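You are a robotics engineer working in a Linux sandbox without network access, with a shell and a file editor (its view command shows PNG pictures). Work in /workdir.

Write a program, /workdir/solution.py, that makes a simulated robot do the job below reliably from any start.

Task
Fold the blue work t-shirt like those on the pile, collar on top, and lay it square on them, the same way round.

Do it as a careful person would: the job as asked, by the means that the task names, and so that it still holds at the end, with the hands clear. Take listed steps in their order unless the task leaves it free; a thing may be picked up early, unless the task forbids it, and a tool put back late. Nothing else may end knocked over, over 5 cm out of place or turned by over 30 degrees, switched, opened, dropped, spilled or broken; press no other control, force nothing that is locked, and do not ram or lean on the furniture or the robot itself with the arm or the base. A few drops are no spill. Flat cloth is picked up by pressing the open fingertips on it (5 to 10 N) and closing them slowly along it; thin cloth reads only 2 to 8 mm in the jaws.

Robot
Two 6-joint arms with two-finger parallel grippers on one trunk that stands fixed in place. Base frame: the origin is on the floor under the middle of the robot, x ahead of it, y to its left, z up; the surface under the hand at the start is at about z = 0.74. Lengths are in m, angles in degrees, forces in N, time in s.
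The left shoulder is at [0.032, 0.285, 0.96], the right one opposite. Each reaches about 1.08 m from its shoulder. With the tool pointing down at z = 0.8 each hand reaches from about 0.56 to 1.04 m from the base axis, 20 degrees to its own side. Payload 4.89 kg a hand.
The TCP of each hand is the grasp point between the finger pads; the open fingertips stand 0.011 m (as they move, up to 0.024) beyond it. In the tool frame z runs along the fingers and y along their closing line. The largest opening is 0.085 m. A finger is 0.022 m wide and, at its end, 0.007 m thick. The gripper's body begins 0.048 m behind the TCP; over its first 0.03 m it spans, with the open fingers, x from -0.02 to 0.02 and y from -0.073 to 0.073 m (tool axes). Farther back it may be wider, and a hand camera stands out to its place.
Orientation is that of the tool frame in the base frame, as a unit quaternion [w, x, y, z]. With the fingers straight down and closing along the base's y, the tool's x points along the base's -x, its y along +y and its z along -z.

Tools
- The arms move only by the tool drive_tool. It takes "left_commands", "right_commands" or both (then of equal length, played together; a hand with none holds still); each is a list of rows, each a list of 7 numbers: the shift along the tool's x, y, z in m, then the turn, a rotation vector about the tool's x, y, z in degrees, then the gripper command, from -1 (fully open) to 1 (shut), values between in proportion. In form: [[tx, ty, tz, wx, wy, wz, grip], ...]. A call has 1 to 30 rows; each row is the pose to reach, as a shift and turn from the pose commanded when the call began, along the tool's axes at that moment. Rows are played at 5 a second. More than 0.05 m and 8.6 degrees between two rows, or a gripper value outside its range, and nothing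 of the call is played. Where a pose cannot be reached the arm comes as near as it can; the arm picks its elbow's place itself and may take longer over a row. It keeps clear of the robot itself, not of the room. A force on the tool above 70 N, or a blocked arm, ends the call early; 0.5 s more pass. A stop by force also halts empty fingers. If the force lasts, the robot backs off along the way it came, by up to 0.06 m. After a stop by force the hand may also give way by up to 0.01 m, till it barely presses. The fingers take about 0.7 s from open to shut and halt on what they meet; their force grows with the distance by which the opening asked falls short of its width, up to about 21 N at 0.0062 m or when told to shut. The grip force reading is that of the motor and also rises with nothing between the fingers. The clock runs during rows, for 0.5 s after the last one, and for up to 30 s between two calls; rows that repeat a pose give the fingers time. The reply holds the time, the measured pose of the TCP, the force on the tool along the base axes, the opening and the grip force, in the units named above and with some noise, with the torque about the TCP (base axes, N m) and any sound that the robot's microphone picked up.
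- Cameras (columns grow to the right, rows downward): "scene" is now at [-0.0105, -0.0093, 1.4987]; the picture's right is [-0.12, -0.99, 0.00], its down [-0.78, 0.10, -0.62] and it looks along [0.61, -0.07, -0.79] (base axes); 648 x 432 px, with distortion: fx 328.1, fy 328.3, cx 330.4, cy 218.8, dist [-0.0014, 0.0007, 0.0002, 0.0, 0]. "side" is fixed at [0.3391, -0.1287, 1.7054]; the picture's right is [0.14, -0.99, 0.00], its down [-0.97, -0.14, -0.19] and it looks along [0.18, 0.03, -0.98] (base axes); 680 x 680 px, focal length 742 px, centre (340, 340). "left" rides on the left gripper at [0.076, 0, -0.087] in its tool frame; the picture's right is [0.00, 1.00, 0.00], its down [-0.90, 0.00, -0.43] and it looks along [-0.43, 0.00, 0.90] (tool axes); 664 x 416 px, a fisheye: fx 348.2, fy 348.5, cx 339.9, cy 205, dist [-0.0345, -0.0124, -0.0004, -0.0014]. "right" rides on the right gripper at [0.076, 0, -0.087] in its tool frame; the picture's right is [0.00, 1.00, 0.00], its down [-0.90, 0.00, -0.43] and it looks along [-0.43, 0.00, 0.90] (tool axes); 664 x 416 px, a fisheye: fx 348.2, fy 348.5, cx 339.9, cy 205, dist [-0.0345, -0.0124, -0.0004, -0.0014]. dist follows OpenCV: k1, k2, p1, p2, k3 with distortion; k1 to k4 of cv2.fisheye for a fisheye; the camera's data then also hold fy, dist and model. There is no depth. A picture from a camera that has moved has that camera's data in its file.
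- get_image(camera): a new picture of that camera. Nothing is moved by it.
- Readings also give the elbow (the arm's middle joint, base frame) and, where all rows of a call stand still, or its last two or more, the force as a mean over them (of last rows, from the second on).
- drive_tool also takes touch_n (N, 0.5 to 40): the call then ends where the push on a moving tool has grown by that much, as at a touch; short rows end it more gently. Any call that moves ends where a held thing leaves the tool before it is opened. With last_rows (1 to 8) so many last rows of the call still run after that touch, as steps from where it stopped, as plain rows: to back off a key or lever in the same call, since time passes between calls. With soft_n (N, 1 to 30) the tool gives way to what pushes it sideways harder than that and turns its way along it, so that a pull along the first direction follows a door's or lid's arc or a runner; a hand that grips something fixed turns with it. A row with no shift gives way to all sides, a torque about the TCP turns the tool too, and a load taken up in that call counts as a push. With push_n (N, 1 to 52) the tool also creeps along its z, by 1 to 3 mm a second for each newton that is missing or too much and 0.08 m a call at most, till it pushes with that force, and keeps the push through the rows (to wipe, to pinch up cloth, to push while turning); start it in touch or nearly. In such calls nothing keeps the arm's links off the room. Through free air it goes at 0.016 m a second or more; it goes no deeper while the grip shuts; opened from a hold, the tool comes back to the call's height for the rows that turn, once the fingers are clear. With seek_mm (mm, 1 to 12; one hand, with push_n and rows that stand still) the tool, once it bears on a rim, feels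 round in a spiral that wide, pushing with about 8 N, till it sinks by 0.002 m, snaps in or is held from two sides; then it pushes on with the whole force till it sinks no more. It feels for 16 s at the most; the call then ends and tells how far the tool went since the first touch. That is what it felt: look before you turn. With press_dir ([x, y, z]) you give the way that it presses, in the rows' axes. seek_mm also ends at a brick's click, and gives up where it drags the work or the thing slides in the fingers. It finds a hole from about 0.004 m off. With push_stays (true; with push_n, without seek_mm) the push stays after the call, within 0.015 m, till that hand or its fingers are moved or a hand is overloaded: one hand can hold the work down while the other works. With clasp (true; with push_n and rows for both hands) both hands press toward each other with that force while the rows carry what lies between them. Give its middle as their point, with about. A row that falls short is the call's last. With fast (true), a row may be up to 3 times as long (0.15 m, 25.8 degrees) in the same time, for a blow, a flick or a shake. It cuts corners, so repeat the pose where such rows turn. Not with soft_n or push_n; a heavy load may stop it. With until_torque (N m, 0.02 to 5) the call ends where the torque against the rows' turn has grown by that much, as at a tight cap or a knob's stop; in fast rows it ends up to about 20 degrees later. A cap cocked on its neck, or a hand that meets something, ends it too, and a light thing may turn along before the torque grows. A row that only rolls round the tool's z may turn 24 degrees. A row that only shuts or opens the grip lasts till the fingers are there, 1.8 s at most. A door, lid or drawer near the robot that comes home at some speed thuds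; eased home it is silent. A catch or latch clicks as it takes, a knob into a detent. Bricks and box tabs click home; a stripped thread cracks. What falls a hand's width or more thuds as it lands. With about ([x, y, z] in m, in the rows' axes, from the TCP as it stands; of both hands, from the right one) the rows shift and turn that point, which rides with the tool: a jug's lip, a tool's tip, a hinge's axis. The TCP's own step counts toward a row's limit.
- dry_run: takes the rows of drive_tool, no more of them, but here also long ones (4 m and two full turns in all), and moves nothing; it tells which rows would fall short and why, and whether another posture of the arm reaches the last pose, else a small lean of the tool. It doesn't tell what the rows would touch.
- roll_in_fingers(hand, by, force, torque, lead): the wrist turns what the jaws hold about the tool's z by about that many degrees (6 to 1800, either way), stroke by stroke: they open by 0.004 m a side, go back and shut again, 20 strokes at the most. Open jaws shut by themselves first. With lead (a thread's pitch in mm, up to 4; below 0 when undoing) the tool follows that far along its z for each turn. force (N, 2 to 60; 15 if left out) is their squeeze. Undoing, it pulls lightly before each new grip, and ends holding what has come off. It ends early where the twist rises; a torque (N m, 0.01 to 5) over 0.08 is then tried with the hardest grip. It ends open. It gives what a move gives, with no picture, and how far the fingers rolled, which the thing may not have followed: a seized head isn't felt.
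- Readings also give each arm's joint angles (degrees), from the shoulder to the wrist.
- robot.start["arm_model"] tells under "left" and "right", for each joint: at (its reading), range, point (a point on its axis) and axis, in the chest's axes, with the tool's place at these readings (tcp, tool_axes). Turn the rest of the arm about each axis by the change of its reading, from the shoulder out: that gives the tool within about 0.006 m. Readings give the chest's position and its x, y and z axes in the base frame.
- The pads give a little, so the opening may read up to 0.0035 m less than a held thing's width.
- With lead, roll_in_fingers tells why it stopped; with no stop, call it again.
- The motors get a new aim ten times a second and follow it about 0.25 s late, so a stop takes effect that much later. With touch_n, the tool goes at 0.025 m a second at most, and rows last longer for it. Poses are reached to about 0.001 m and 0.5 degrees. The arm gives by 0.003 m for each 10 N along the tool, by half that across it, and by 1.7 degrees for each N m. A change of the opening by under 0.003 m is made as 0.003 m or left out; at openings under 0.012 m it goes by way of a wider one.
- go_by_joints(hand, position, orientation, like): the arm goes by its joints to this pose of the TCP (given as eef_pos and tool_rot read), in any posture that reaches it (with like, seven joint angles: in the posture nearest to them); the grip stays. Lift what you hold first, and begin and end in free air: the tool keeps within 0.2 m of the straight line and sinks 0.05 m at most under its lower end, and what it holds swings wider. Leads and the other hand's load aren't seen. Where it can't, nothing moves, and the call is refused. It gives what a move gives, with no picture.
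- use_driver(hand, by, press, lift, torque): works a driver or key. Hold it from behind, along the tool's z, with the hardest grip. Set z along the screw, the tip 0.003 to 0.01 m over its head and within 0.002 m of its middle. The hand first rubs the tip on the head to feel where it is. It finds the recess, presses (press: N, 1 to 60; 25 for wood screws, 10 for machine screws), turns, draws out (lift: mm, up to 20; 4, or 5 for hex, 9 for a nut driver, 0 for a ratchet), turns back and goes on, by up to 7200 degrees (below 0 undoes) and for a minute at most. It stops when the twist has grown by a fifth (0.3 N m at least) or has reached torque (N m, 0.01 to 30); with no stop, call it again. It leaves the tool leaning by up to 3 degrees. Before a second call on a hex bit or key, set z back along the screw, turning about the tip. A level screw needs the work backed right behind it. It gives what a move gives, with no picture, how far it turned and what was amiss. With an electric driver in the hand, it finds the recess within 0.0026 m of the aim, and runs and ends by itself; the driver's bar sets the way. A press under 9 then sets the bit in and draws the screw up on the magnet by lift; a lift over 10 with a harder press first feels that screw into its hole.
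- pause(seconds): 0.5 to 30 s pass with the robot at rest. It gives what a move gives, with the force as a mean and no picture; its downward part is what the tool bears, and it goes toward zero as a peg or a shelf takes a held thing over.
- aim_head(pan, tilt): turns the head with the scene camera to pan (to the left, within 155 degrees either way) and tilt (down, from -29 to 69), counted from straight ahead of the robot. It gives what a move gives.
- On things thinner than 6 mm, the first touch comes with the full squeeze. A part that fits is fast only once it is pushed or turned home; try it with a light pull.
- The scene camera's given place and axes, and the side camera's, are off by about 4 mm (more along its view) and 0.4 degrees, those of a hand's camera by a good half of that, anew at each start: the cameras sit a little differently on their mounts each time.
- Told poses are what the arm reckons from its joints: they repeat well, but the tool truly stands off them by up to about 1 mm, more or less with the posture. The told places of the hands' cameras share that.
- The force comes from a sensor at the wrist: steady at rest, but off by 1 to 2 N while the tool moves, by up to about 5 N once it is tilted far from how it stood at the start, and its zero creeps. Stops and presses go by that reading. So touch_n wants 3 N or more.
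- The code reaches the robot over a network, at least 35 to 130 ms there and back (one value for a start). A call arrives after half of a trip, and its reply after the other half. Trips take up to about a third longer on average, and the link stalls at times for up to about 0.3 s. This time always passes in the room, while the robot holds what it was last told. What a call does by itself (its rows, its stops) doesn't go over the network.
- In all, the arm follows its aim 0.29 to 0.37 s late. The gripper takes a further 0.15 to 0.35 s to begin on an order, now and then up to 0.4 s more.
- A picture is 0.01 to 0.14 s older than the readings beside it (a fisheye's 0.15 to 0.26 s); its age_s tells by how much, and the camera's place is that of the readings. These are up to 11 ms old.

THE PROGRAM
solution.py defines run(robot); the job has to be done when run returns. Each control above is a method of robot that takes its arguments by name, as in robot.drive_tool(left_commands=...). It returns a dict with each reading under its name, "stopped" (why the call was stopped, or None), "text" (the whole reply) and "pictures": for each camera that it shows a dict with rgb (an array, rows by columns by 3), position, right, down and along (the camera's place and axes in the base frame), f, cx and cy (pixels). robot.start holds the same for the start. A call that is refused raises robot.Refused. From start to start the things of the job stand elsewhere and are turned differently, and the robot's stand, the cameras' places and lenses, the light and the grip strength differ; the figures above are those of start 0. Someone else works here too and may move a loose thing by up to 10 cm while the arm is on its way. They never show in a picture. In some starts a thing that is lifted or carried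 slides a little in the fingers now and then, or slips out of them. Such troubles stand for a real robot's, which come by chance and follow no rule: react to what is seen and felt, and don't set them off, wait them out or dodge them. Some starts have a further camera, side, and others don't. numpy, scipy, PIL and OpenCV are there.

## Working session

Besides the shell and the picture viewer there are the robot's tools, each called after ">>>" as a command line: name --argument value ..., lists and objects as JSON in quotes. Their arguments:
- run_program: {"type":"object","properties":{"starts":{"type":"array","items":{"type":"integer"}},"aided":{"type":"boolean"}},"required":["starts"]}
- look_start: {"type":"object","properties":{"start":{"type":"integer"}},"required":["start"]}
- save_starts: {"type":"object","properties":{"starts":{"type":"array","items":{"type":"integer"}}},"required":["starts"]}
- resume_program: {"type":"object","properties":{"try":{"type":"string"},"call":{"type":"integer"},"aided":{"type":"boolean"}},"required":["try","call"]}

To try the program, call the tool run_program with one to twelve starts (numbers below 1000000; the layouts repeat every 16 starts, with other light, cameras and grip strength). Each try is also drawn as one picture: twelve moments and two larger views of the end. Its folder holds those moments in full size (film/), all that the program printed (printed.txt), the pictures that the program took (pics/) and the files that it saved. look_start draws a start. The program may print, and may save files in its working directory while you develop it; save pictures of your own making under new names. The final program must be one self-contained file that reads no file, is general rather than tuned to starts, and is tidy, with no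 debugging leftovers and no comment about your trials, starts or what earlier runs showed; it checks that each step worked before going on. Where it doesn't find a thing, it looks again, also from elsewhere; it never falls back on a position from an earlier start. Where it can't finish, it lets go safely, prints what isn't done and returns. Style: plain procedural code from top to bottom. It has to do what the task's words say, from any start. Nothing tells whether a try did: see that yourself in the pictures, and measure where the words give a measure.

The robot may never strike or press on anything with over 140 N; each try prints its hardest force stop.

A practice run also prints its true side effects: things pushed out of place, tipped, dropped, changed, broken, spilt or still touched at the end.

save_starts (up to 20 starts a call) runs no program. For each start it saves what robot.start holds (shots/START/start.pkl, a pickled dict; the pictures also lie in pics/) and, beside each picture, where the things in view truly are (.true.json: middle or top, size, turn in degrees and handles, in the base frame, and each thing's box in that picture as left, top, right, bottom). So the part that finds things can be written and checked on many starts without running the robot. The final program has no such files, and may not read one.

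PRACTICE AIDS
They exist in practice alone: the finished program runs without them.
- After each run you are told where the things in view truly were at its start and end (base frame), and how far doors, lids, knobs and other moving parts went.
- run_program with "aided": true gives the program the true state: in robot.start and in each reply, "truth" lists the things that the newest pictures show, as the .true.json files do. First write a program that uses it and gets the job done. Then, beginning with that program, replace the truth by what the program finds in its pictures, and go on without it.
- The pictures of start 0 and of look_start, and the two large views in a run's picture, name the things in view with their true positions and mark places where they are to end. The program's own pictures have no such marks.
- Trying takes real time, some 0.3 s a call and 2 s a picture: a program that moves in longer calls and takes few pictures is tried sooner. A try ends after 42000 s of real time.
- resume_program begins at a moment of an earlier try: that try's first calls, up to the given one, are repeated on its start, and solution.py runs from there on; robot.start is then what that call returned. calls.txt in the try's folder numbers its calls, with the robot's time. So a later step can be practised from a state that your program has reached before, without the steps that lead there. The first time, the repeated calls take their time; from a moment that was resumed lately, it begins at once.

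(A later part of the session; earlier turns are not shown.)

```bash
cd /workdir && ls && wc -l dev/*.py && cat build.py && cat dev/core.py
```

```text
build.py
cam.py
dev
mont.py
pics
runs
shots
solution.py
start0
t1.py
t2.py
t3.py
t4.py
t5.py
t6.py
t7.py
t8.py
v
  344 dev/core.py
    9 dev/e1.py
   17 dev/e2.py
   19 dev/e3.py
   32 dev/e4.py
   33 dev/e5.py
   68 dev/e6.py
  204 dev/e7.py
   45 dev/e8.py
  248 dev/fold.py
  121 dev/grip.py
  357 dev/lib.py
  100 dev/shape.py
  210 dev/spread.py
   80 dev/survey.py
 1887 total
import sys,ast,builtins,symtable
src=''.join(open('dev/'+f+'.py').read() for f in sys.argv[1:])
open('solution.py','w').write(src)
top=symtable.symtable(src,'solution.py','exec')
known={s.get_name() for s in top.get_symbols() if s.is_assigned() or s.is_imported() or s.is_namespace()}|set(dir(builtins))
used=set()
def walk(t):
    for s in t.get_symbols():
        if s.is_global() and s.is_referenced():
            used.add(s.get_name())
            if s.get_name() not in known: print('UNDEFINED',s.get_name(),'in',t.get_name())
    for c in t.get_children(): walk(c)
walk(top)
print('unused:',sorted(n for n in known-set(dir(builtins))-used-{'run'}))
import time, pickle  #dbg
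import numpy as np
import cv2
from scipy import ndimage
from scipy.optimize import least_squares
from scipy.spatial.transform import Rotation

HANDS = ("left", "right")
OTHER = {"left": "right", "right": "left"}
OUT = {"left": 1.0, "right": -1.0}
UP = np.array([0.0, 0.0, 1.0])
TABLE = 0.74
UPPER, FORE, OFFSET, WRIST, TOOL = 0.425, 0.392, 0.127, 0.1, 0.242
FOOT = {"left": np.array([0.06, 0.42, 0.96]), "right": np.array([0.06, -0.42, 0.96])}
CELL = 0.003
GRID = np.stack(np.meshgrid(np.arange(0.1, 1.6, CELL), np.arange(-1.4, 1.3, CELL), indexing="ij"), -1)
S = {}


class Trouble(Exception):
    pass


def note(*a):  #dbg
    with open("log.txt", "a") as f:  #dbg
        print(*[np.round(x, 3).tolist() if isinstance(x, (np.ndarray, float)) else x for x in a], file=f)  #dbg


def save(name, im):  #dbg
    S["n"] = S.get("n", 0) + 1  #dbg
    cv2.imwrite(f"d{S['n']:03d}_{name}.png", im)  #dbg


# ---------------------------------------------------------------- geometry

def unit(v):
    v = np.asarray(v, float)
    return v / (np.linalg.norm(v) + 1e-12)


def heading(deg):
    return np.array([np.cos(np.radians(deg)), np.sin(np.radians(deg))])


def bearing(v):
    return float(np.degrees(np.arctan2(v[1], v[0])))


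def wrap(deg, period=360.0):
    return (deg + period / 2) % period - period / 2


def leftward(v):
    return np.array([-v[1], v[0]])


def at(xy, z):
    return np.array([xy[0], xy[1], z])


def turned(axis, deg):
    return Rotation.from_rotvec(unit(axis) * np.radians(deg)).as_matrix()


def down(yaw=0.0, tilt=0.0):
    """Tool pointing down, jaws closing across the heading yaw, fingers tilted toward that heading."""
    return turned(UP, yaw) @ turned([0, -1, 0], tilt) @ np.diag([-1.0, 1.0, -1.0])


def posture(hand, p, R):
    """Joint places of an arm for a tool pose; span is the distance from shoulder to wrist."""
    wrist = np.asarray(p) - TOOL * R[:, 2]
    d = wrist - FOOT[hand]
    pan = np.arctan2(d[1], d[0]) + OUT[hand] * np.arcsin(OFFSET / max(np.hypot(d[0], d[1]), OFFSET))
    ahead = np.array([np.cos(pan), np.sin(pan), 0.0])
    across = np.cross(UP, ahead)
    link = unit(np.cross(R[:, 2], across))
    cuff = wrist - WRIST * link
    r, h = (cuff - FOOT[hand]) @ ahead, cuff[2] - FOOT[hand][2]
    span = np.hypot(r, h)
    rise = np.arctan2(h, r) + np.arccos(np.clip((UPPER ** 2 + span ** 2 - FORE ** 2) / (2 * UPPER * span), -1, 1))
    roll = np.degrees(np.arctan2(-R[:, 0] @ np.cross(link, R[:, 2]), -R[:, 0] @ link))
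    return {"span": span, "roll": roll, "wrist": wrist, "cuff": cuff, "inward": -OUT[hand] * across,
            "elbow": FOOT[hand] + UPPER * (np.cos(rise) * ahead + np.sin(rise) * UP)}


def reaches(hand, p, R, floor=TABLE, most=0.803):
    a = posture(hand, p, R)
    if not (0.19 <= a["span"] <= most and abs(a["roll"]) < 170):
        return False
    bench = S["bench"]
    for end, radius in [(end, r) for *ends, r in limbs(hand, p, R, 0.045)[4:10] for end in ends]:
        if (end[2] - radius < floor + 0.006 or end[0] + radius > bench.get("back", 9) - 0.02
                or end[1] - radius < bench.get("right", -9)):
            return False
    return True


def leaned(hand, p, R, limit=90, floor=TABLE):
    """R leaned away from the arm's foot just as far as it takes to reach p; None where p is out of reach."""
    axis = np.cross(at(np.asarray(p) - FOOT[hand], 0), UP)
    for angle in sorted(range(-30, limit + 1, 2), key=abs):
        if reaches(hand, p, turned(axis, angle) @ R, floor):
            return turned(axis, angle) @ R
    return None


def fingertip(width):
    """How far the fingertips stand beyond the TCP at this opening."""
    return np.sqrt(0.0572 ** 2 - (width / 2 - 0.0049) ** 2) - 0.0326


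def limbs(hand, p, R, width):
    """The arm as capsules (end, end, radius), the four of the fingers first."""
    a = posture(hand, p, R)
    side, foot, elbow, cuff = a["inward"], FOOT[hand], a["elbow"], a["cuff"]
    half, z = width / 2, R[:, 2]
    parts = []
    for y in (R[:, 1], -R[:, 1]):
        parts += [(p + y * (half + 0.004) + z * (fingertip(width) - 0.006), p + y * (half + 0.008) - z * 0.02, 0.015),
                  (p + y * (half + 0.015) - z * 0.03, p + y * (half / 2 + 0.03) - z * 0.08, 0.024)]
    return parts + [(p - z * 0.07, p - z * 0.1, 0.035), (p - z * 0.095, p - z * 0.095 + R[:, 0] * 0.08, 0.026),
                    (a["wrist"] - z * 0.02, p - z * 0.09, 0.052), (cuff, a["wrist"], 0.06),
                    (cuff - side * OFFSET, cuff + side * 0.02, 0.058), (elbow, cuff - side * OFFSET, 0.058),
                    (elbow + side * 0.16, elbow, 0.075), (foot + side * 0.138, elbow + side * 0.131, 0.066),
                    (foot, foot + side * 0.17, 0.075), (foot - UP * 0.15, foot, 0.08)]


def beads(parts):
    """Capsules as rows of spheres: x, y, z, radius."""
    return np.array([[*(a + (b - a) * s), r] for a, b, r in parts
                     for s in np.linspace(0, 1, int(np.linalg.norm(b - a) / (0.6 * r)) + 2)])


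def clearance(poses, width=0.045):
    """Smallest gap between the two arms at these tool poses."""
    a, b = (beads(limbs(h, *poses[h][:2], width)) for h in HANDS)
    return float((np.linalg.norm(a[:, None, :3] - b[None, :, :3], axis=-1) - a[:, None, 3] - b[None, :, 3]).min())


# ---------------------------------------------------------------- motion

def pose(hand):
    w, x, y, z = S["now"][hand + "_tool_rot"]
    return np.array(S["now"][hand + "_eef_pos"], float), Rotation.from_quat([x, y, z, w]).as_matrix()


def opening(hand):
    return S["now"][hand + "_grip_width"]


def holds(hand):
    return S["jaw"][hand] == 0 and opening(hand) > 0.0012


def take(reply):
    if "left_eef_pos" in reply:
        S["now"] = reply
    return reply


def play(paths, **options):
    """Play rows of (position, rotation, opening) for one or both hands; returns why it stopped, if it did."""
    count = len(next(iter(paths.values())))
    for first in range(0, count, 30):
        commands = {}
        for hand, path in paths.items():
            p0, R0 = pose(hand)
            commands[hand + "_commands"] = [
                [float(v) for v in (*R0.T @ (p - p0), *Rotation.from_matrix(R0.T @ R).as_rotvec(degrees=True),
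                                    np.clip(1 - 2 * w / 0.085, -1, 1))] for p, R, w in path[first:first + 30]]
            S["jaw"][hand] = path[first:first + 30][-1][2]
        t0 = time.time()  #dbg
        r = take(S["robot"].drive_tool(**commands, **options))
        extra = [l for l in r["text"].split("\n") if l and not l.startswith(("left_", "right_", "time_s", "chest", "head", "left joints", "right joints", "truth"))]  #dbg
        if extra: note("   >>", " / ".join(extra)[:300])  #dbg
        note(f"t={r['time_s']:.1f} n={min(30, count - first)} real={time.time() - t0:.0f}", *[f"| {h[0]} {np.round(r[h+'_eef_pos'],3)} F{r[h+'_wrist_force']} w={r[h+'_grip_width']}" for h in HANDS])  #dbg
        if r["stopped"]:
            return r["stopped"]
        if any(np.linalg.norm(pose(h)[0] - paths[h][first:first + 30][-1][0]) > 0.015 for h in paths):
            return "fell short"
    return None


def rows(ways, step):
    """Rows from the present poses through waypoints (position, rotation[, opening]), the hands in step."""
    last = {h: pose(h) for h in ways}
    width = dict(S["jaw"])
    paths = {h: [] for h in ways}
    for k in range(len(next(iter(ways.values())))):
        legs, count = {}, 1
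        for h, way in ways.items():
            (p0, R0), (p, R) = last[h], way[k][:2]
            width[h] = way[k][2] if len(way[k]) > 2 else width[h]
            spin = Rotation.from_matrix(R0.T @ R).as_rotvec()
            count = max(count, int(np.ceil(max(np.linalg.norm(p - p0) / step, np.degrees(np.linalg.norm(spin)) / max(7.8, 170 * step)))))
            legs[h], last[h] = (p0, R0, p, spin), (p, R)
        for h, (p0, R0, p, spin) in legs.items():
            paths[h] += [(p0 + (p - p0) * s, R0 @ Rotation.from_rotvec(spin * s).as_matrix(), width[h])
                         for s in np.arange(1, count + 1) / count]
    return paths


def move(ways, step=0.045, rest=0, **options):
    """Go through the waypoints in rows of this length and wait there for some rows; returns why it stopped, if it did."""
    paths = {h: path + path[-1:] * rest for h, path in rows(ways, step).items()}
    why = play(paths, **options, **({"fast": True} if step > 0.046 else {}))
    if why in ("fell short",) or (why and "left the tool" in why):
        why = play(rows({h: way[-1:] for h, way in ways.items()}, min(step, 0.045)), **options)
    return why


def spot(hand, p, yaw=0.0):
    """A pose at p with the tool as upright as the arm's reach allows, drawn in where p is too far."""
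    p = np.asarray(p, float)
    for _ in range(60):
        R = leaned(hand, p, down(yaw))
        if R is not None:
            return p, R
        p = p + 0.01 * unit(FOOT[hand] + [0.45, 0, 0] - p)
    raise Trouble("a place is out of reach")


def set_jaws(hands, width):
    return play({h: [(*pose(h), width)] for h in hands})


# ---------------------------------------------------------------- pictures

def project(pic, points):
    d = (points - np.asarray(pic["position"])).astype(np.float32)
    x, y, z = (d @ np.asarray(pic[k], np.float32) for k in ("right", "down", "along"))
    k = pic.get("dist")
    if pic.get("model") == "fisheye":
        r = np.hypot(x, y) + 1e-9
        t = np.arctan2(r, z)
        s = t * np.polyval([k[3], k[2], k[1], k[0], 1], t * t) / r
        u, v, ok = x * s, y * s, t < 0.98
    else:
        u, v = x / np.maximum(z, 0.02), y / np.maximum(z, 0.02)
        r2 = u * u + v * v
        ok = (z > 0.02) & (r2 < 4)
        if k is not None:
            s = np.polyval([k[4], k[1], k[0], 1], r2)
            u, v = u * s + 2 * k[2] * u * v + k[3] * (r2 + 2 * u * u), v * s + k[2] * (r2 + 2 * v * v) + 2 * k[3] * u * v
    u, v = u * pic["f"] + pic["cx"], v * pic.get("fy", pic["f"]) + pic["cy"]
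    height, width = pic["rgb"].shape[:2]
    return u, v, ok & (u >= 1) & (v >= 1) & (u <= width - 2) & (v <= height - 2)


def rays(pic, u, v):
    x, y = (u - pic["cx"]) / pic["f"], (v - pic["cy"]) / pic.get("fy", pic["f"])
    z = np.ones_like(x)
    if pic.get("model") == "fisheye":
        k, t = pic["dist"], np.linspace(0, 1.4, 200)
        r = np.hypot(x, y) + 1e-9
        t = np.interp(r, t * np.polyval([k[3], k[2], k[1], k[0], 1], t * t), t)
        x, y, z = x / r * np.sin(t), y / r * np.sin(t), np.cos(t)
    d = np.stack([x, y, z], -1) @ np.array([pic["right"], pic["down"], pic["along"]])
    return d / np.linalg.norm(d, axis=-1, keepdims=True)


def behind_arms(pic, camera):
    """The pixels that show the robot's own arms."""
    height, width = pic["rgb"].shape[:2]
    d = rays(pic, *np.meshgrid(np.arange(1.5, width, 4), np.arange(1.5, height, 4))).astype(np.float32)
    hit = np.zeros(d.shape[:2], bool)
    for hand in HANDS:
        parts = limbs(hand, *pose(hand), opening(hand))
        for bead in beads(parts[:5] if hand == camera else parts):
            c = (bead[:3] - pic["position"]).astype(np.float32)
            hit |= d @ c > np.sqrt(max(c @ c - bead[3] ** 2, 0))
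    return cv2.resize(hit.astype(np.uint8), (width, height), interpolation=cv2.INTER_NEAREST) > 0


def picture(camera, reply=None):
    """A picture with its blue cloth, the yellow and white of the print on it, and the arms marked."""
    reply = reply or take(S["robot"].get_image(camera=camera))
    for t in reply.get("truth", []):  #dbg
        if t["name"].startswith("blue"): S["truth"] = t; note("   truth", camera, t.get("own_corners"), t.get("neck"), t.get("lies_open"), t.get("top_z"))  #dbg
    S["piletruth"] = [(t["centre"], t["yaw"] + 90) for t in reply.get("truth", []) if t["name"].startswith("folded")]  #dbg
    pic = dict(reply["pictures"][camera])
    tone = np.log(cv2.GaussianBlur(pic["rgb"].astype(np.float32), (0, 0), 0.9) + 4)
    blue, green = tone[..., 2] - tone[..., 1], tone[..., 1] - tone[..., 0]
    cloth = ((blue - 0.6 * green > 0.08) & (blue > 0.11)).astype(np.uint8)
    pic["arms"] = behind_arms(pic, camera).astype(np.uint8)
    pic["cloth"] = cv2.morphologyEx(cloth, cv2.MORPH_OPEN, np.ones((3, 3), np.uint8))
    if camera != "side": S["pk"] = S.get("pk", 0) + 1; pickle.dump({"now": {k: v for k, v in S["now"].items() if k not in ("pictures", "truth", "text")}, "camera": camera, "pile": S["pile"], "bench": S["bench"], "truth": S.get("truth"), "pos": pic["position"]}, open(f"p{S['pk']:03d}_{camera}.pkl", "wb")); note("   pic", S["pk"], camera)  #dbg
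    pic["tone"] = np.stack([tone[..., 1], green, blue], -1)
    return pic


def head_picture(point):
    d = np.asarray(point, float) - S["eye"]
    tilt = np.clip(np.degrees(np.arctan2(-d[2], np.hypot(d[0], d[1]))), -25, 68)
    if np.hypot(bearing(d) - S["gaze"][0], tilt - S["gaze"][1]) > 4:
        S["gaze"] = (bearing(d), float(tilt))
        take(S["robot"].aim_head(pan=S["gaze"][0], tilt=S["gaze"][1]))
    return picture("scene")


def level(xy, z):
    return np.concatenate([xy, np.full(xy.shape[:-1] + (1,), z)], -1)


def lookup(pic, points):
    """For a sheet of points in the room: where the picture shows cloth, where it shows anything, and the tones."""
    u, v, ok = project(pic, points)
    u, v = u.astype(np.float32), v.astype(np.float32)
    seen = ok & (cv2.remap(pic["arms"] * 255, u, v, cv2.INTER_LINEAR) == 0)
    cloth = seen & (cv2.remap(pic["cloth"] * 255, u, v, cv2.INTER_LINEAR) > 127)
    return cloth, seen, cv2.remap(pic["tone"], u, v, cv2.INTER_LINEAR)


def blobs(mask, least):
    """The filled patches of a mask with at least so many cells, largest first."""
    labels, count = ndimage.label(ndimage.binary_fill_holes(mask))
    sizes = np.bincount(labels.ravel(), minlength=count + 1)
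    return [labels == k for k in np.argsort(-sizes) if k and sizes[k] >= least]


def grown(mask, cells):
    return cv2.dilate(mask.astype(np.uint8), cv2.getStructuringElement(cv2.MORPH_ELLIPSE, (2 * cells + 1,) * 2)) > 0


def cell_of(xy):
    return tuple(np.clip(np.round((np.asarray(xy)[:2] - GRID[0, 0]) / CELL).astype(int), 0, np.array(GRID.shape[:2]) - 1))


def begin(robot):
    S.clear()
    S.update(robot=robot, now=robot.start, gaze=(999.0, 999.0), bench={}, pile=None)
    S["jaw"] = {h: opening(h) if opening(h) > 0.015 else 0.0 for h in HANDS}
    S["eye"] = np.array([-0.03, 0.0, 1.48])


def topview(name, pic, marks=(), lines=(), z=TABLE + 0.004):  #dbg
    u, v, ok = project(pic, level(GRID, z))  #dbg
    u[~ok] = -9  #dbg
    im = cv2.remap(pic["rgb"][..., ::-1].copy(), u.astype("f4"), v.astype("f4"), cv2.INTER_LINEAR)  #dbg
    for m in marks: cv2.circle(im, tuple(int(x) for x in cell_of(m)[::-1]), 3, (0, 0, 255), 1)  #dbg
    for l in lines: cv2.polylines(im, [np.array([cell_of(m)[::-1] for m in l], np.int32)], True, (0, 255, 255), 1)  #dbg
    save(name, im[:400, 130:830][::-1, ::-1])  #dbg
```

```bash
cd /workdir && cat dev/shape.py dev/survey.py
```

```text
# ---------------------------------------------------------------- the shirt's shape

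# Half of the flat shirt's outline from the middle of the neck to the middle of the hem: across, down from the top.
PATTERN = np.array([(0, 0.024), (0.025, 0.022), (0.05, 0.014), (0.075, 0), (0.21, 0.06), (0.345, 0.19), (0.27, 0.29),
                    (0.22, 0.235), (0.22, 0.64), (0, 0.64)])
HALF_BODY, LENGTH = PATTERN[-2]
FOLDED_WIDTH, FOLDED_LENGTH, PILE_TOP = 0.286, 0.372, TABLE + 0.04


def along_line(corners, gap):
    """Evenly spaced points on a chain of straight lines."""
    run = np.concatenate([[0], np.cumsum(np.linalg.norm(np.diff(corners, axis=0), axis=1))])
    s = np.linspace(0, run[-1], int(run[-1] / gap) + 1)
    return np.stack([np.interp(s, run, corners[:, k]) for k in (0, 1)], -1)


def both_halves(points):  #dbg
    return np.concatenate([points[::-1] * [-1, 1], points])  #dbg


def placed(points, fit):
    """Pattern points on the bench for a fit (x, y of the top's middle, bearing toward the hem)."""
    points, toward = np.asarray(points, float), heading(fit[2])
    return np.asarray(fit[:2]) + points[..., :1] * leftward(toward) + points[..., 1:] * toward


def outline(shirt):
    contour = max(cv2.findContours(shirt.astype(np.uint8), cv2.RETR_EXTERNAL, cv2.CHAIN_APPROX_NONE)[0], key=len)[:, 0]
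    points = ndimage.gaussian_filter1d(GRID[contour[:, 1], contour[:, 0]], 1.0, axis=0, mode="wrap")
    return along_line(np.concatenate([points, points[:1]]), 0.004)[:-1]


def bends(edge, reach=5):
    """The angle by which the outline turns at each point, positive at outer corners."""
    before, after = edge - np.roll(edge, reach, 0), np.roll(edge, -reach, 0) - edge
    return np.degrees(np.arctan2(before[:, 0] * after[:, 1] - before[:, 1] * after[:, 0], (before * after).sum(1)))


def find_collars(shirt, seen):
    """Hollows of the outline between two corners that look like the neck: (score, fit), the likeliest first."""
    edge = outline(shirt)
    bend = bends(edge)
    clear = ~grown(~seen, 2)
    corners = np.flatnonzero((bend > 15) & (bend >= ndimage.maximum_filter1d(bend, 7, mode="wrap")))
    found = []
    for i in corners:
        for j in corners:
            arc = edge[np.arange(i, i + (j - i) % len(edge) + 1) % len(edge)]
            chord = np.linalg.norm(edge[j] - edge[i])
            if not 0.12 < chord < 0.18 or len(arc) * 0.004 > 1.3 * chord or not all(clear[cell_of(p)] for p in arc[3:-3]):
                continue
            middle, across = (edge[i] + edge[j]) / 2, unit(edge[j] - edge[i])
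            u, v = (arc - middle) @ across * 2 / chord, (arc - middle) @ leftward(across)
            shape = np.stack([1 - u * u, u * (1 - u * u), np.ones_like(u)], -1)
            terms = np.linalg.lstsq(shape, v, rcond=None)[0]
            rough = np.std(v - shape @ terms) + 0.1 * abs(terms[1])
            if 0.008 < terms[0] < 0.04:
                score = min(terms[0], 0.022) / (rough + 0.001) * min(1, bend[i] / 35, bend[j] / 35) * np.exp(-((chord - 0.15) / 0.03) ** 2)
                found.append((score, np.array([*middle, bearing(leftward(across))])))
    return sorted(found, key=lambda f: -f[0])


def top_edge(across):
    return float(np.interp(abs(across), *PATTERN[:6].T))


def print_on(cloth, seen, tone):
    """The cells of the light print within a patch of cloth."""
    inner = ~grown(~cloth, 3) & seen
    return inner & (tone[..., 0] > np.median(tone[..., 0][cloth]) + 0.55)


def edge_scan(pic, starts, way, z=TABLE + 0.004, reach=0.2):
    """Where lines from these points along way leave the cloth; lines that the picture does not settle are dropped."""
    steps = np.arange(0, reach, 0.001)
    cloth, seen, _ = lookup(pic, level(starts[:, None] + steps[:, None] * way, z))
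    bare = ndimage.minimum_filter1d(seen & ~cloth, 11, axis=1, origin=-5)
    ends = bare.argmax(1)
    good = bare.any(1) & (ends > 3) & cloth[np.arange(len(starts)), ends - 2]
    return (starts + steps[ends, None] * way)[good]


def edge_line(points, way):
    """A straight line through most of these points, running along way: (point, direction)."""
    if len(points) < 4:
        raise Trouble("an edge of the cloth is not in sight")
    s, d = points @ way, points @ leftward(way)
    i, j = np.triu_indices(len(s), len(s) // 3)
    slope = np.median((d[j] - d[i]) / (s[j] - s[i]))
    return way * s.mean() + leftward(way) * np.median(d - slope * (s - s.mean())), unit(way + slope * leftward(way))


def crossing(first, second):
    return first[0] + first[1] * np.linalg.solve(np.column_stack([first[1], -second[1]]), second[0] - first[0])[0]


def between(a, b, count=12):
    return np.linspace(a, b, count)


# ---------------------------------------------------------------- the bench and what is on it

def bench_edges(pic, seed):
    """Note the first straight colour edges in each direction from a point on the bench."""
    cloth, seen, tone = lookup(pic, level(GRID, TABLE))
    tone = cv2.GaussianBlur(tone * np.float32([1, 4, 2]), (0, 0), 1)
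    tone[grown(cloth | ~seen, 7)] = np.nan
    i, j = cell_of(seed)
    for name, axis, way in (("front", 0, -1), ("back", 0, 1), ("right", 1, -1), ("left", 1, 1)):
        band = tone[:, max(j - 100, 0):j + 100] if axis == 0 else tone[max(i - 50, 0):i + 130].transpose(1, 0, 2)
        jumps = np.linalg.norm(band[6:] - band[:-6], axis=-1)
        strong = np.nan_to_num(jumps) > 0.22
        valid = np.isfinite(jumps).sum(1)
        edge = (valid > 30) & (strong.sum(1) > 0.6 * valid)
        order = np.arange((i, j)[axis], len(jumps)) if way > 0 else np.arange((i, j)[axis] - 6, -1, -1)
        blind = np.cumsum(valid[order] <= 30) * CELL
        found = order[edge[order] & (blind < 0.03)]
        if len(found):
            value = GRID[0, 0, axis] + (found[0] + 3 + 2 * way) * CELL
            S["bench"][name] = (min if way > 0 else max)(value, S["bench"].get(name, value))


def box_of(points):
    """Middle, long axis, length and width of the smallest rectangle round some points."""
    middle, size, angle = cv2.minAreaRect(np.asarray(points, np.float32))
    return np.array(middle, float), heading(angle + (90 if size[0] < size[1] else 0)), max(size), min(size)


def pile_fit(patch, views):
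    """The pile's middle and the bearing of its collar end, toward which the yellow of the print lies from the white."""
    middle, axis = box_of(GRID[patch])[:2]
    _, seen, tone = max(views, key=lambda v: print_on(patch, *v[1:]).sum() if (v[1] & patch).sum() > 0.7 * patch.sum() else 0)
    light = print_on(patch, seen, tone)
    if light.sum() < 20:
        raise Trouble("the print on the pile is not in sight")
    blue = tone[..., 2][light]
    lead = -np.mean((blue - blue.mean()) * (GRID[light] @ axis))
    note("lead", lead, light.sum())  #dbg
    return np.array([*middle, bearing(axis * np.sign(lead))])


def park(hand):
    """A pose beside the work from which the arm hides little of the bench."""
    y = 0.62 if hand == "left" else -0.4
    return (*spot(hand, [0.42, y, 1.05]), 0.045)


def survey():
    """Find the bench's edges, the pile and the loose shirt; returns the place of the shirt."""
    pics = [picture(c, S["robot"].start) for c in ("scene", "left", "right") if c in S["robot"].start["pictures"]]
    scenes = pics[:1]
    ways = {"left": [park("left")], "right": [(*spot("right", [0.5, -0.3, 1.2]), 0.045)]}
    for attempt in range(6):
        move(ways)
        scenes += [head_picture([0.7, y, TABLE]) for y in (0.4, -0.35)]
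        pics += scenes[-2:] + [picture("right")]
        views = [lookup(pic, level(GRID, TABLE + 0.02)) for pic in pics]
        seen = np.any([v[1] for v in views], 0)
        cloth = seen & np.all([v[0] | ~v[1] for v in views], 0)
        found = blobs(cloth, 0.004 / CELL ** 2)
        whole = [b for b in found if (grown(b, 3) & ~seen).sum() < 60 and b.sum() * CELL ** 2 > 0.02]
        fill = [b.sum() * CELL ** 2 / np.prod(box_of(GRID[b])[2:]) for b in whole]
        note("survey", [(np.round(GRID[b].mean(0), 3).tolist(), round(b.sum() * CELL ** 2, 3)) for b in found], np.array(fill))  #dbg
        if len(whole) >= 2 and max(fill) > 0.85:
            S["pile"] = pile_fit(whole.pop(int(np.argmax(fill))), views)
            heap = GRID[whole[0]].mean(0)
            for pic in scenes:
                bench_edges(pic, heap)
            note("pile", S["pile"], "bench", {k: round(float(v), 3) for k, v in S["bench"].items()})  #dbg
            if {"front", "back", "left"} <= set(S["bench"]):
                return heap
        unseen = [grown(b, 3) & ~seen for b in found]
        unseen = [GRID[u].mean(0) for u in unseen if u.sum() >= 60]
        goal = unseen[0] if unseen else np.array([0.55, (-0.6, 0.0)[attempt % 2]])
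        ways = {"right": [spot("right", at(goal + [0.05, 0], 1.15))], "left": [spot("left", [0.55, (0.3, 0.7)[attempt % 2], 1.1])]}
        if attempt == 2:
            pics = []
    raise Trouble("the shirt, the pile and the bench were not all found")
```

```bash
cd /workdir && cat dev/grip.py dev/spread.py
```

```text
# ---------------------------------------------------------------- taking hold of cloth

def near_limit():
    return max(S["bench"]["front"] + 0.03, 0.35)


def work_y(span):
    """Where along the bench something so wide lies clear of the pile and best in reach of both hands."""
    return float(max(min(0.0, S["bench"]["left"] - 0.05 - span / 2), S["clear_from"] + 0.05 + span / 2))


def on_bench(xy):
    bench = S["bench"]
    d, axis = xy - S["pile"][:2], heading(S["pile"][2])
    pile = (np.abs(d @ axis - 0.03) < FOLDED_LENGTH / 2 + 0.06) & (np.abs(d @ leftward(axis) + 0.02) < FOLDED_WIDTH / 2 + 0.045)
    return (xy[..., 0] > bench["front"] - 0.1) & (xy[..., 0] < bench["back"] + 0.2) & (xy[..., 1] < bench["left"] + 0.05) & ~pile


def shirt_in(pic):
    """The shirt's patch on the bench (or None), the cells that the picture shows, and their tones."""
    cloth, seen, tone = lookup(pic, level(GRID, TABLE + 0.004))
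    free = on_bench(GRID)
    found = blobs(cloth & free, 0.004 / CELL ** 2)
    return (found[0] if found else None), seen & free, tone


def see_shirt(near):
    """The shirt on the bench as the head sees it."""
    for y in (near[1], near[1] + 0.4, near[1] - 0.4):
        pic = head_picture([near[0], y, TABLE])
        shirt, seen, tone = shirt_in(pic)
        if shirt is not None:
            S["dbgpic"] = pic  #dbg
            S["shirt"] = GRID[shirt].mean(0)
            return shirt, seen, tone
    raise Trouble("the shirt is not in sight")


def farthest(points, way, depth=0.012):
    along = points @ way
    return points[along > along.max() - depth].mean(0)


def touching(xy, R, width, up):
    """The TCP's place when the lowest point of the fingertips is so far above the bench at xy."""
    return at(xy, TABLE + up + 0.011 * abs(R[2, 0])) - R[:, 2] * fingertip(width)


def grasp_pose(hand, xy, yaw, leeway=90, either_way=True):
    """The turn of the tool nearest to the wish with which the hand can put both fingertips on the bench at xy."""
    pan = bearing(xy - FOOT[hand][:2])
    options = [(abs(turn) + 2 * abs(tilt), pan + wrap(yaw + turn - pan, 180 if either_way else 360), tilt)
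               for turn in range(-leeway, leeway + 1, 10) for tilt in range(-40, 41, 5)]
    for _, y, tilt in sorted(options):
        R = down(y, tilt)
        if all(reaches(hand, touching(xy, R, 0.04, up), R) for up in (0, 0.12)):
            return R
    return None


def hover(goals, width=0.045, up=0.12):
    """Bring open hands above their goals (place, turn), first rising clear of the cloth."""
    ways = {}
    for h, (xy, R) in goals.items():
        p0, R0 = pose(h)
        p = touching(xy, R, width, up)
        ways[h] = [(at(p0, max(p0[2], TABLE + 0.12)), R0, width), (p, R, width)]
    return move(ways, step=0.08, rest=1)


def pinch(goals, width=0.045):
    """Press the open fingertips on the cloth and close them along the bench."""
    if move({h: [(touching(xy, R, width, up), R, width) for up in (0.04, 0.008, 0.002, -0.001)] for h, (xy, R) in goals.items()}):
        return False
    if play({h: [(touching(xy, R, w, up), R, w) for w, up in ((0.6 * width, -0.001), (0.0, 0.0))] for h, (xy, R) in goals.items()}):
        set_jaws(goals, 0.0)
    return all(holds(h) for h in goals)


def close_look(hand, point, inward, corner):
    """Where the hand's camera finds an edge or a corner that was seen from afar: (place to pinch, inward) or None."""
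    pic = picture(hand)
    if not corner:
        ends = edge_scan(pic, between(*(point + 0.04 * inward + s * leftward(inward) for s in (-0.012, 0.012)), 7), -inward, reach=0.09)
        return (np.median(ends, 0) + 0.014 * inward, inward) if len(ends) > 2 else None
    steps = np.arange(-0.07, 0.07, 0.0015)
    area = point + np.stack(np.meshgrid(steps, steps, indexing="ij"), -1)
    found = blobs(lookup(pic, level(area, TABLE + 0.004))[0] & (np.linalg.norm(area - point, axis=-1) < corner + 0.015), 150)
    if not found:
        return None
    points = area[found[0]]
    end = farthest(points, -inward, 0.004)
    inward = unit(points[np.linalg.norm(points - end, axis=1) < 0.035].mean(0) - end)
    return (end + 0.018 * inward, inward) if np.linalg.norm(end - point) < corner else None


def take_hold(targets):
    """Pinch with each hand its target (point on the outline, inward, search radius for a corner or 0 for an edge)."""
    goals = {h: (t[0], grasp_pose(h, t[0], bearing(t[1]))) for h, t in targets.items()}
    if any(R is None for _, R in goals.values()):
        return False
    if any(S["jaw"][h] < 0.02 for h in targets):
        set_jaws(targets, 0.045)
    if hover(goals):
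        return False
    for h, target in targets.items():
        found = close_look(h, *target)
        note("target", h, *target, "->", *(found or ()))  #dbg
        if found is None:
            return False
        goals[h] = (found[0], grasp_pose(h, found[0], bearing(found[1])))
    return all(R is not None for _, R in goals.values()) and pinch(goals, 0.04)


def withdraw(hands):
    """Open, rise clear of the cloth and go aside."""
    if any(S["jaw"][h] < 0.02 for h in hands):
        set_jaws(hands, 0.045)
    move({h: [(at(pose(h)[0], max(pose(h)[0][2], TABLE + 0.16)), pose(h)[1]), park(h)] for h in hands}, step=0.08)


# ---------------------------------------------------------------- opening the shirt up

def hanging(hands):
    """How far the shirt hangs below the hands, and whether its print faces the robot."""
    top = np.mean([pose(h)[0] for h in hands], 0)
    pic = head_picture(top - UP * 0.3)
    ys = [pose(h)[0][1] for h in hands]
    y, depth = np.meshgrid(np.arange(min(ys) - 0.13, max(ys) + 0.13, 0.004), np.arange(0.0, top[2] - TABLE + 0.05, 0.004))
    cloth, seen, tone = lookup(pic, np.stack([0 * y + top[0], y, top[2] - depth], -1))
    found = blobs(cloth, 300)
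    if not found or not all(holds(h) for h in hands):
        return None, False
    note("hanging", float(depth[found[0]].max()), print_on(found[0], seen, tone).sum(), max(ys) - min(ys))  #dbg
    return float(depth[found[0]].max()), print_on(found[0], seen, tone).sum() > 40


def shake(hands, swing, times=2):
    poses = {h: pose(h) for h in hands}
    play({h: [(p + np.asarray(swing) * s, R, 0.0) for s in (1, 0) * times + (0,)] for h, (p, R) in poses.items()}, fast=True)


def first_grip():
    """Take a pointed lobe of the heap with the right hand, or any lobe with the hand that reaches it."""
    shirt, seen, _ = see_shirt(S["shirt"])
    R = grasp_pose("right", S["shirt"] + [0.0, -0.03], 0)
    if R is not None and not hover({"right": (S["shirt"] + [0.0, -0.03], R)}, 0.085, 0.26):
        close = shirt_in(picture("right"))
        if close[0] is not None:
            shirt, seen = close[:2]
    edge = outline(shirt)
    bend, blind = bends(edge), grown(~seen, 4)
    middle = box_of(edge)[0]
    tips = [k for k in np.flatnonzero(bend >= ndimage.maximum_filter1d(bend, 11, mode="wrap")) if not blind[cell_of(edge[k])]]
    tips.sort(key=lambda k: abs(wrap(bearing(edge[k] - middle) + 130)) + max(0, 60 - bend[k]))
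    note("tips", [(round(bearing(edge[k] - middle)), round(bend[k])) for k in tips])  #dbg
    for k in tips:
        inward = unit(edge[k - 6] + edge[(k + 6) % len(edge)] - 2 * edge[k])
        for hand in ("right", "left"):
            if edge[k][0] > S["bench"]["front"] + 0.01 and grasp_pose(hand, edge[k], bearing(inward)) is not None:
                if hand == "left":
                    withdraw(["right"])
                return take_hold({hand: (edge[k], inward, 0.02)})
    return False


def second_grip(hand):
    """Let the shirt hang from one hand, trail its lowest tip on the bench and take that with the other hand."""
    free, side = OTHER[hand], OUT[hand]
    x, y = max(near_limit() + 0.08, 0.55), work_y(0.7)
    p = pose(hand)[0]
    if S["jaw"][free] < 0.02:
        set_jaws([free], 0.045)
    move({hand: [spot(hand, at(p, max(p[2], 1.0))), spot(hand, [x, y + 0.1 * side, 1.3]), spot(hand, [x, y + 0.1 * side, 1.56])],
          free: [spot(free, at(pose(free)[0], 1.05)), park(free), park(free)]}, step=0.08)
    if S["shake"]:
        shake([hand], [0, 0, -0.13])
    depth, _ = hanging([hand])
    if depth is None:
        return False
    move({hand: [spot(hand, [x, y - 0.03 * side, TABLE + depth + 0.04]), spot(hand, [x, y + 0.3 * side, TABLE + depth - 0.22])]}, step=0.06)
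    for _ in range(2):
        points = GRID[see_shirt([x, y])[0]]
        points = points[np.abs(points[:, 0] - x) < 0.2]
        if take_hold({free: (farthest(points, np.array([0, -side])), np.array([0, side]), 0.045)}):
            S["newer"] = free
            return depth
        withdraw([free])
    return False


def lift_and_stretch(span, height=1.42):
    """Raise both hands before the head and draw them apart till the cloth between them is just taut."""
    x, y = max(near_limit(), 0.55), work_y(0.7)
    ends = {h: spot(h, [x, y + OUT[h] * 0.42, height]) for h in HANDS}
    starts = {h: pose(h)[0] for h in HANDS}
    goals = {h: np.array([x, y + OUT[h] * span / 2, height]) for h in HANDS}
    middle = {h: spot(h, at((starts[h] + goals[h]) / 2, max(1.1, max(p[2] for p in starts.values())))) for h in HANDS}
    lean = {h: max((ends[h][1], spot(h, goals[h])[1]), key=lambda R: R[2, 2]) for h in HANDS}
    move({h: [middle[h], (goals[h], lean[h])] for h in HANDS}, step=0.07, rest=1)
    if not all(holds(h) for h in HANDS):
        return False
    move({h: [(ends[h][0], lean[h])] for h in HANDS}, step=0.02, touch_n=3.0)
    slack = {h: (pose(h)[0] - [0, OUT[h] * 0.012, 0], lean[h], 0.0) for h in HANDS}
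    swing = [0] + ([1, 0, 1, 0, 0] if S["shake"] else [])
    play({h: [(p - [0.11 * s, 0, 0.03 * s], R, w) for s in swing] for h, (p, R, w) in slack.items()}, fast=True)
    return all(holds(h) for h in HANDS)


def lay_out(depth, for_folding):
    """Lower the shirt while drawing it away from the robot, so that it lies flat from the front of the bench on."""
    span = pose("left")[0][1] - pose("right")[0][1]
    y = {h: work_y(span + 0.06) + OUT[h] * span / 2 + 0.01 for h in HANDS}
    x1 = min(near_limit() + depth + 0.03, S["bench"]["back"] - 0.1)
    while any(leaned(h, [x1, y[h], TABLE + 0.045], down(), 40) is None for h in HANDS):
        x1 -= 0.01
    x0 = near_limit()
    if for_folding:
        while x1 > S["bench"]["front"] + 0.4 and any(grasp_pose(h, np.array([x1 - 0.04, y[h]]), 90, 0) is None for h in HANDS):
            x1 -= 0.01
        x0 = max(x1 - depth - 0.04, 0.3)
    z0, z1 = TABLE + depth + 0.04, TABLE + max(0.035, depth - (x1 - x0) + 0.04)
    move({h: [spot(h, [x0 + (x1 - x0) * s, y[h], z0 + (z1 - z0) * s]) for s in np.linspace(0, 1, 4)] for h in HANDS}, step=0.06)
    S["shirt"] = np.array([(x0 + x1) / 2, (y["left"] + y["right"]) / 2])


def feasible(targets):
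    """Whether the hands can be at these targets together without crossing; a hand without a target stays."""
    poses = {}
    for h in HANDS:
        R = grasp_pose(h, targets[h][0], bearing(targets[h][1])) if h in targets else pose(h)[1]
        if R is None or (h in targets and targets[h][0][0] < S["bench"]["front"] + 0.005):
            return False
        poses[h] = (touching(targets[h][0], R, 0.045, 0.05), R) if h in targets else pose(h)
    line = poses["left"][0] - poses["right"][0]
    return line[1] > -0.25 * np.linalg.norm(line) and clearance(poses) > 0.015


def holds_by_collar(shirt, seen, tone, fit):
    """The holds that a found collar offers, the best first: (kind, targets)."""
    edge, blind = outline(shirt), grown(~seen, 2)
    bend = bends(edge, 7)
    toward, left = heading(fit[2]), leftward(heading(fit[2]))
    shoulders, hems = {}, {}
    for side in (1, -1):
        point = placed([side * 0.2, top_edge(0.2)], fit)
        k = np.argmin(np.linalg.norm(edge - point, axis=1))
        if np.linalg.norm(edge[k] - point) < 0.03 and not blind[cell_of(edge[k])]:
            shoulders[side] = (edge[k], -leftward(unit(edge[k - 5] - edge[(k + 5) % len(edge)])), 0)
        point = placed([side * HALF_BODY, LENGTH], fit)
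        close = np.linalg.norm(edge - point, axis=1) < 0.11
        k = np.argmax(np.where(close, edge @ (toward + side * left), -9))
        if holds("left") and np.linalg.norm(pose("left")[0][:2] - point) < 0.11:
            hems[side] = None
        elif close.any() and bend[k] > 50 and not blind[cell_of(edge[k])]:
            hems[side] = (edge[k], unit(edge[k - 8] + edge[(k + 8) % len(edge)] - 2 * edge[k]), 0.045)
    face_up = print_on(shirt, seen, tone).sum() > 40
    offers = [("side", {"right": shoulders[s], **({"left": hems[s]} if hems[s] else {})})
              for s in ((-1, 1) if face_up else (1, -1)) if s in shoulders and s in hems]
    if len(shoulders) == 2:
        offers += [("shoulders", {"left": shoulders[s], "right": shoulders[-s]}) for s in (1, -1)]
    return offers


def next_hold(kind):
    """Look at the laid shirt and choose where to hold it next: (kind of hold, targets of the hands that change)."""
    shirt, seen, tone = see_shirt(S["shirt"])
    points = GRID[shirt]
    both = all(holds(h) for h in HANDS)
    offers = []
    if both and kind == "shoulders":
        offers.append(("side", {"left": (farthest(points, heading(-145), 0.006), heading(40), 0.045)}))
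    collars = find_collars(shirt, seen)
    fits = [fit for score, fit in collars if score > 3.5]
    if both and kind == "side":
        toward = unit((pose("left")[0] - pose("right")[0])[:2])
        fits.append([*(pose("right")[0][:2] + 0.2 * leftward(toward) - 0.07 * toward), bearing(toward)])
    for fit in fits:
        offers += holds_by_collar(shirt, seen, tone, fit)
    if both:
        tip = (farthest(points, heading(180)), heading(0), 0.045)
        offers += [("any", {h: tip}) for h in (OTHER[S["newer"]], S["newer"])]
    chosen = next((offer for offer in offers if feasible(offer[1])), (None, None))
    note("collars", [round(float(c[0]), 1) for c in collars], "offers", [(o[0], list(o[1])) for o in offers], "chosen", chosen[0], chosen[1] and list(chosen[1]))  #dbg
    topview("laid", S["dbgpic"], [t[0] for t in (chosen[1] or {}).values()], [placed(both_halves(PATTERN), f) for f in fits[:1]])  #dbg
    return chosen


def spread_out(fresh):
    """Pass the shirt from hold to hold till it lies flat, print up, collar to the right; returns its fit."""
    kind = None
    for _ in range(S["rounds"]):
        span = None
        if not fresh and holds("left") == holds("right"):
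            kind, targets = next_hold(kind)
            if targets:
                if any(pose(h)[0][2] > TABLE + 0.1 and holds(h) for h in targets):
                    move({h: [spot(h, at(pose(h)[0], TABLE + 0.05))] for h in HANDS}, step=0.06)
                if not take_hold(targets):
                    withdraw([h for h in HANDS if not holds(h)])
                    kind = "any"
                S["newer"] = list(targets)[0]
            else:
                withdraw(HANDS)
        fresh = False
        if not any(holds(h) for h in HANDS) and not first_grip():
            withdraw(HANDS)
            continue
        if not all(holds(h) for h in HANDS):
            kind, span = "any", second_grip("left" if holds("left") else "right")
            if not span:
                continue
        apart = np.linalg.norm(pose("left")[0] - pose("right")[0])
        if not lift_and_stretch(min(span - 0.08, apart + 0.15) if span else apart - 0.03):
            continue
        depth, front = hanging(HANDS)
        if depth is None:
            continue
        apart = np.linalg.norm(pose("left")[0] - pose("right")[0])
        if abs(apart - {"side": 0.58, "shoulders": 0.41}.get(kind, 9)) > 0.06:
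            kind = "any"
        lay_out(depth, kind == "side" and front)
        if kind == "side" and front:
            toward = unit((pose("left")[0] - pose("right")[0])[:2])
            move({h: [spot(h, at(pose(h)[0], TABLE + 0.03))] for h in HANDS})
            fit = np.array([*(pose("right")[0][:2] + 0.2 * leftward(toward) - 0.07 * toward), bearing(toward)])
            set_jaws(HANDS, 0.045)
            return fit
    raise Trouble("the shirt could not be spread out")
```

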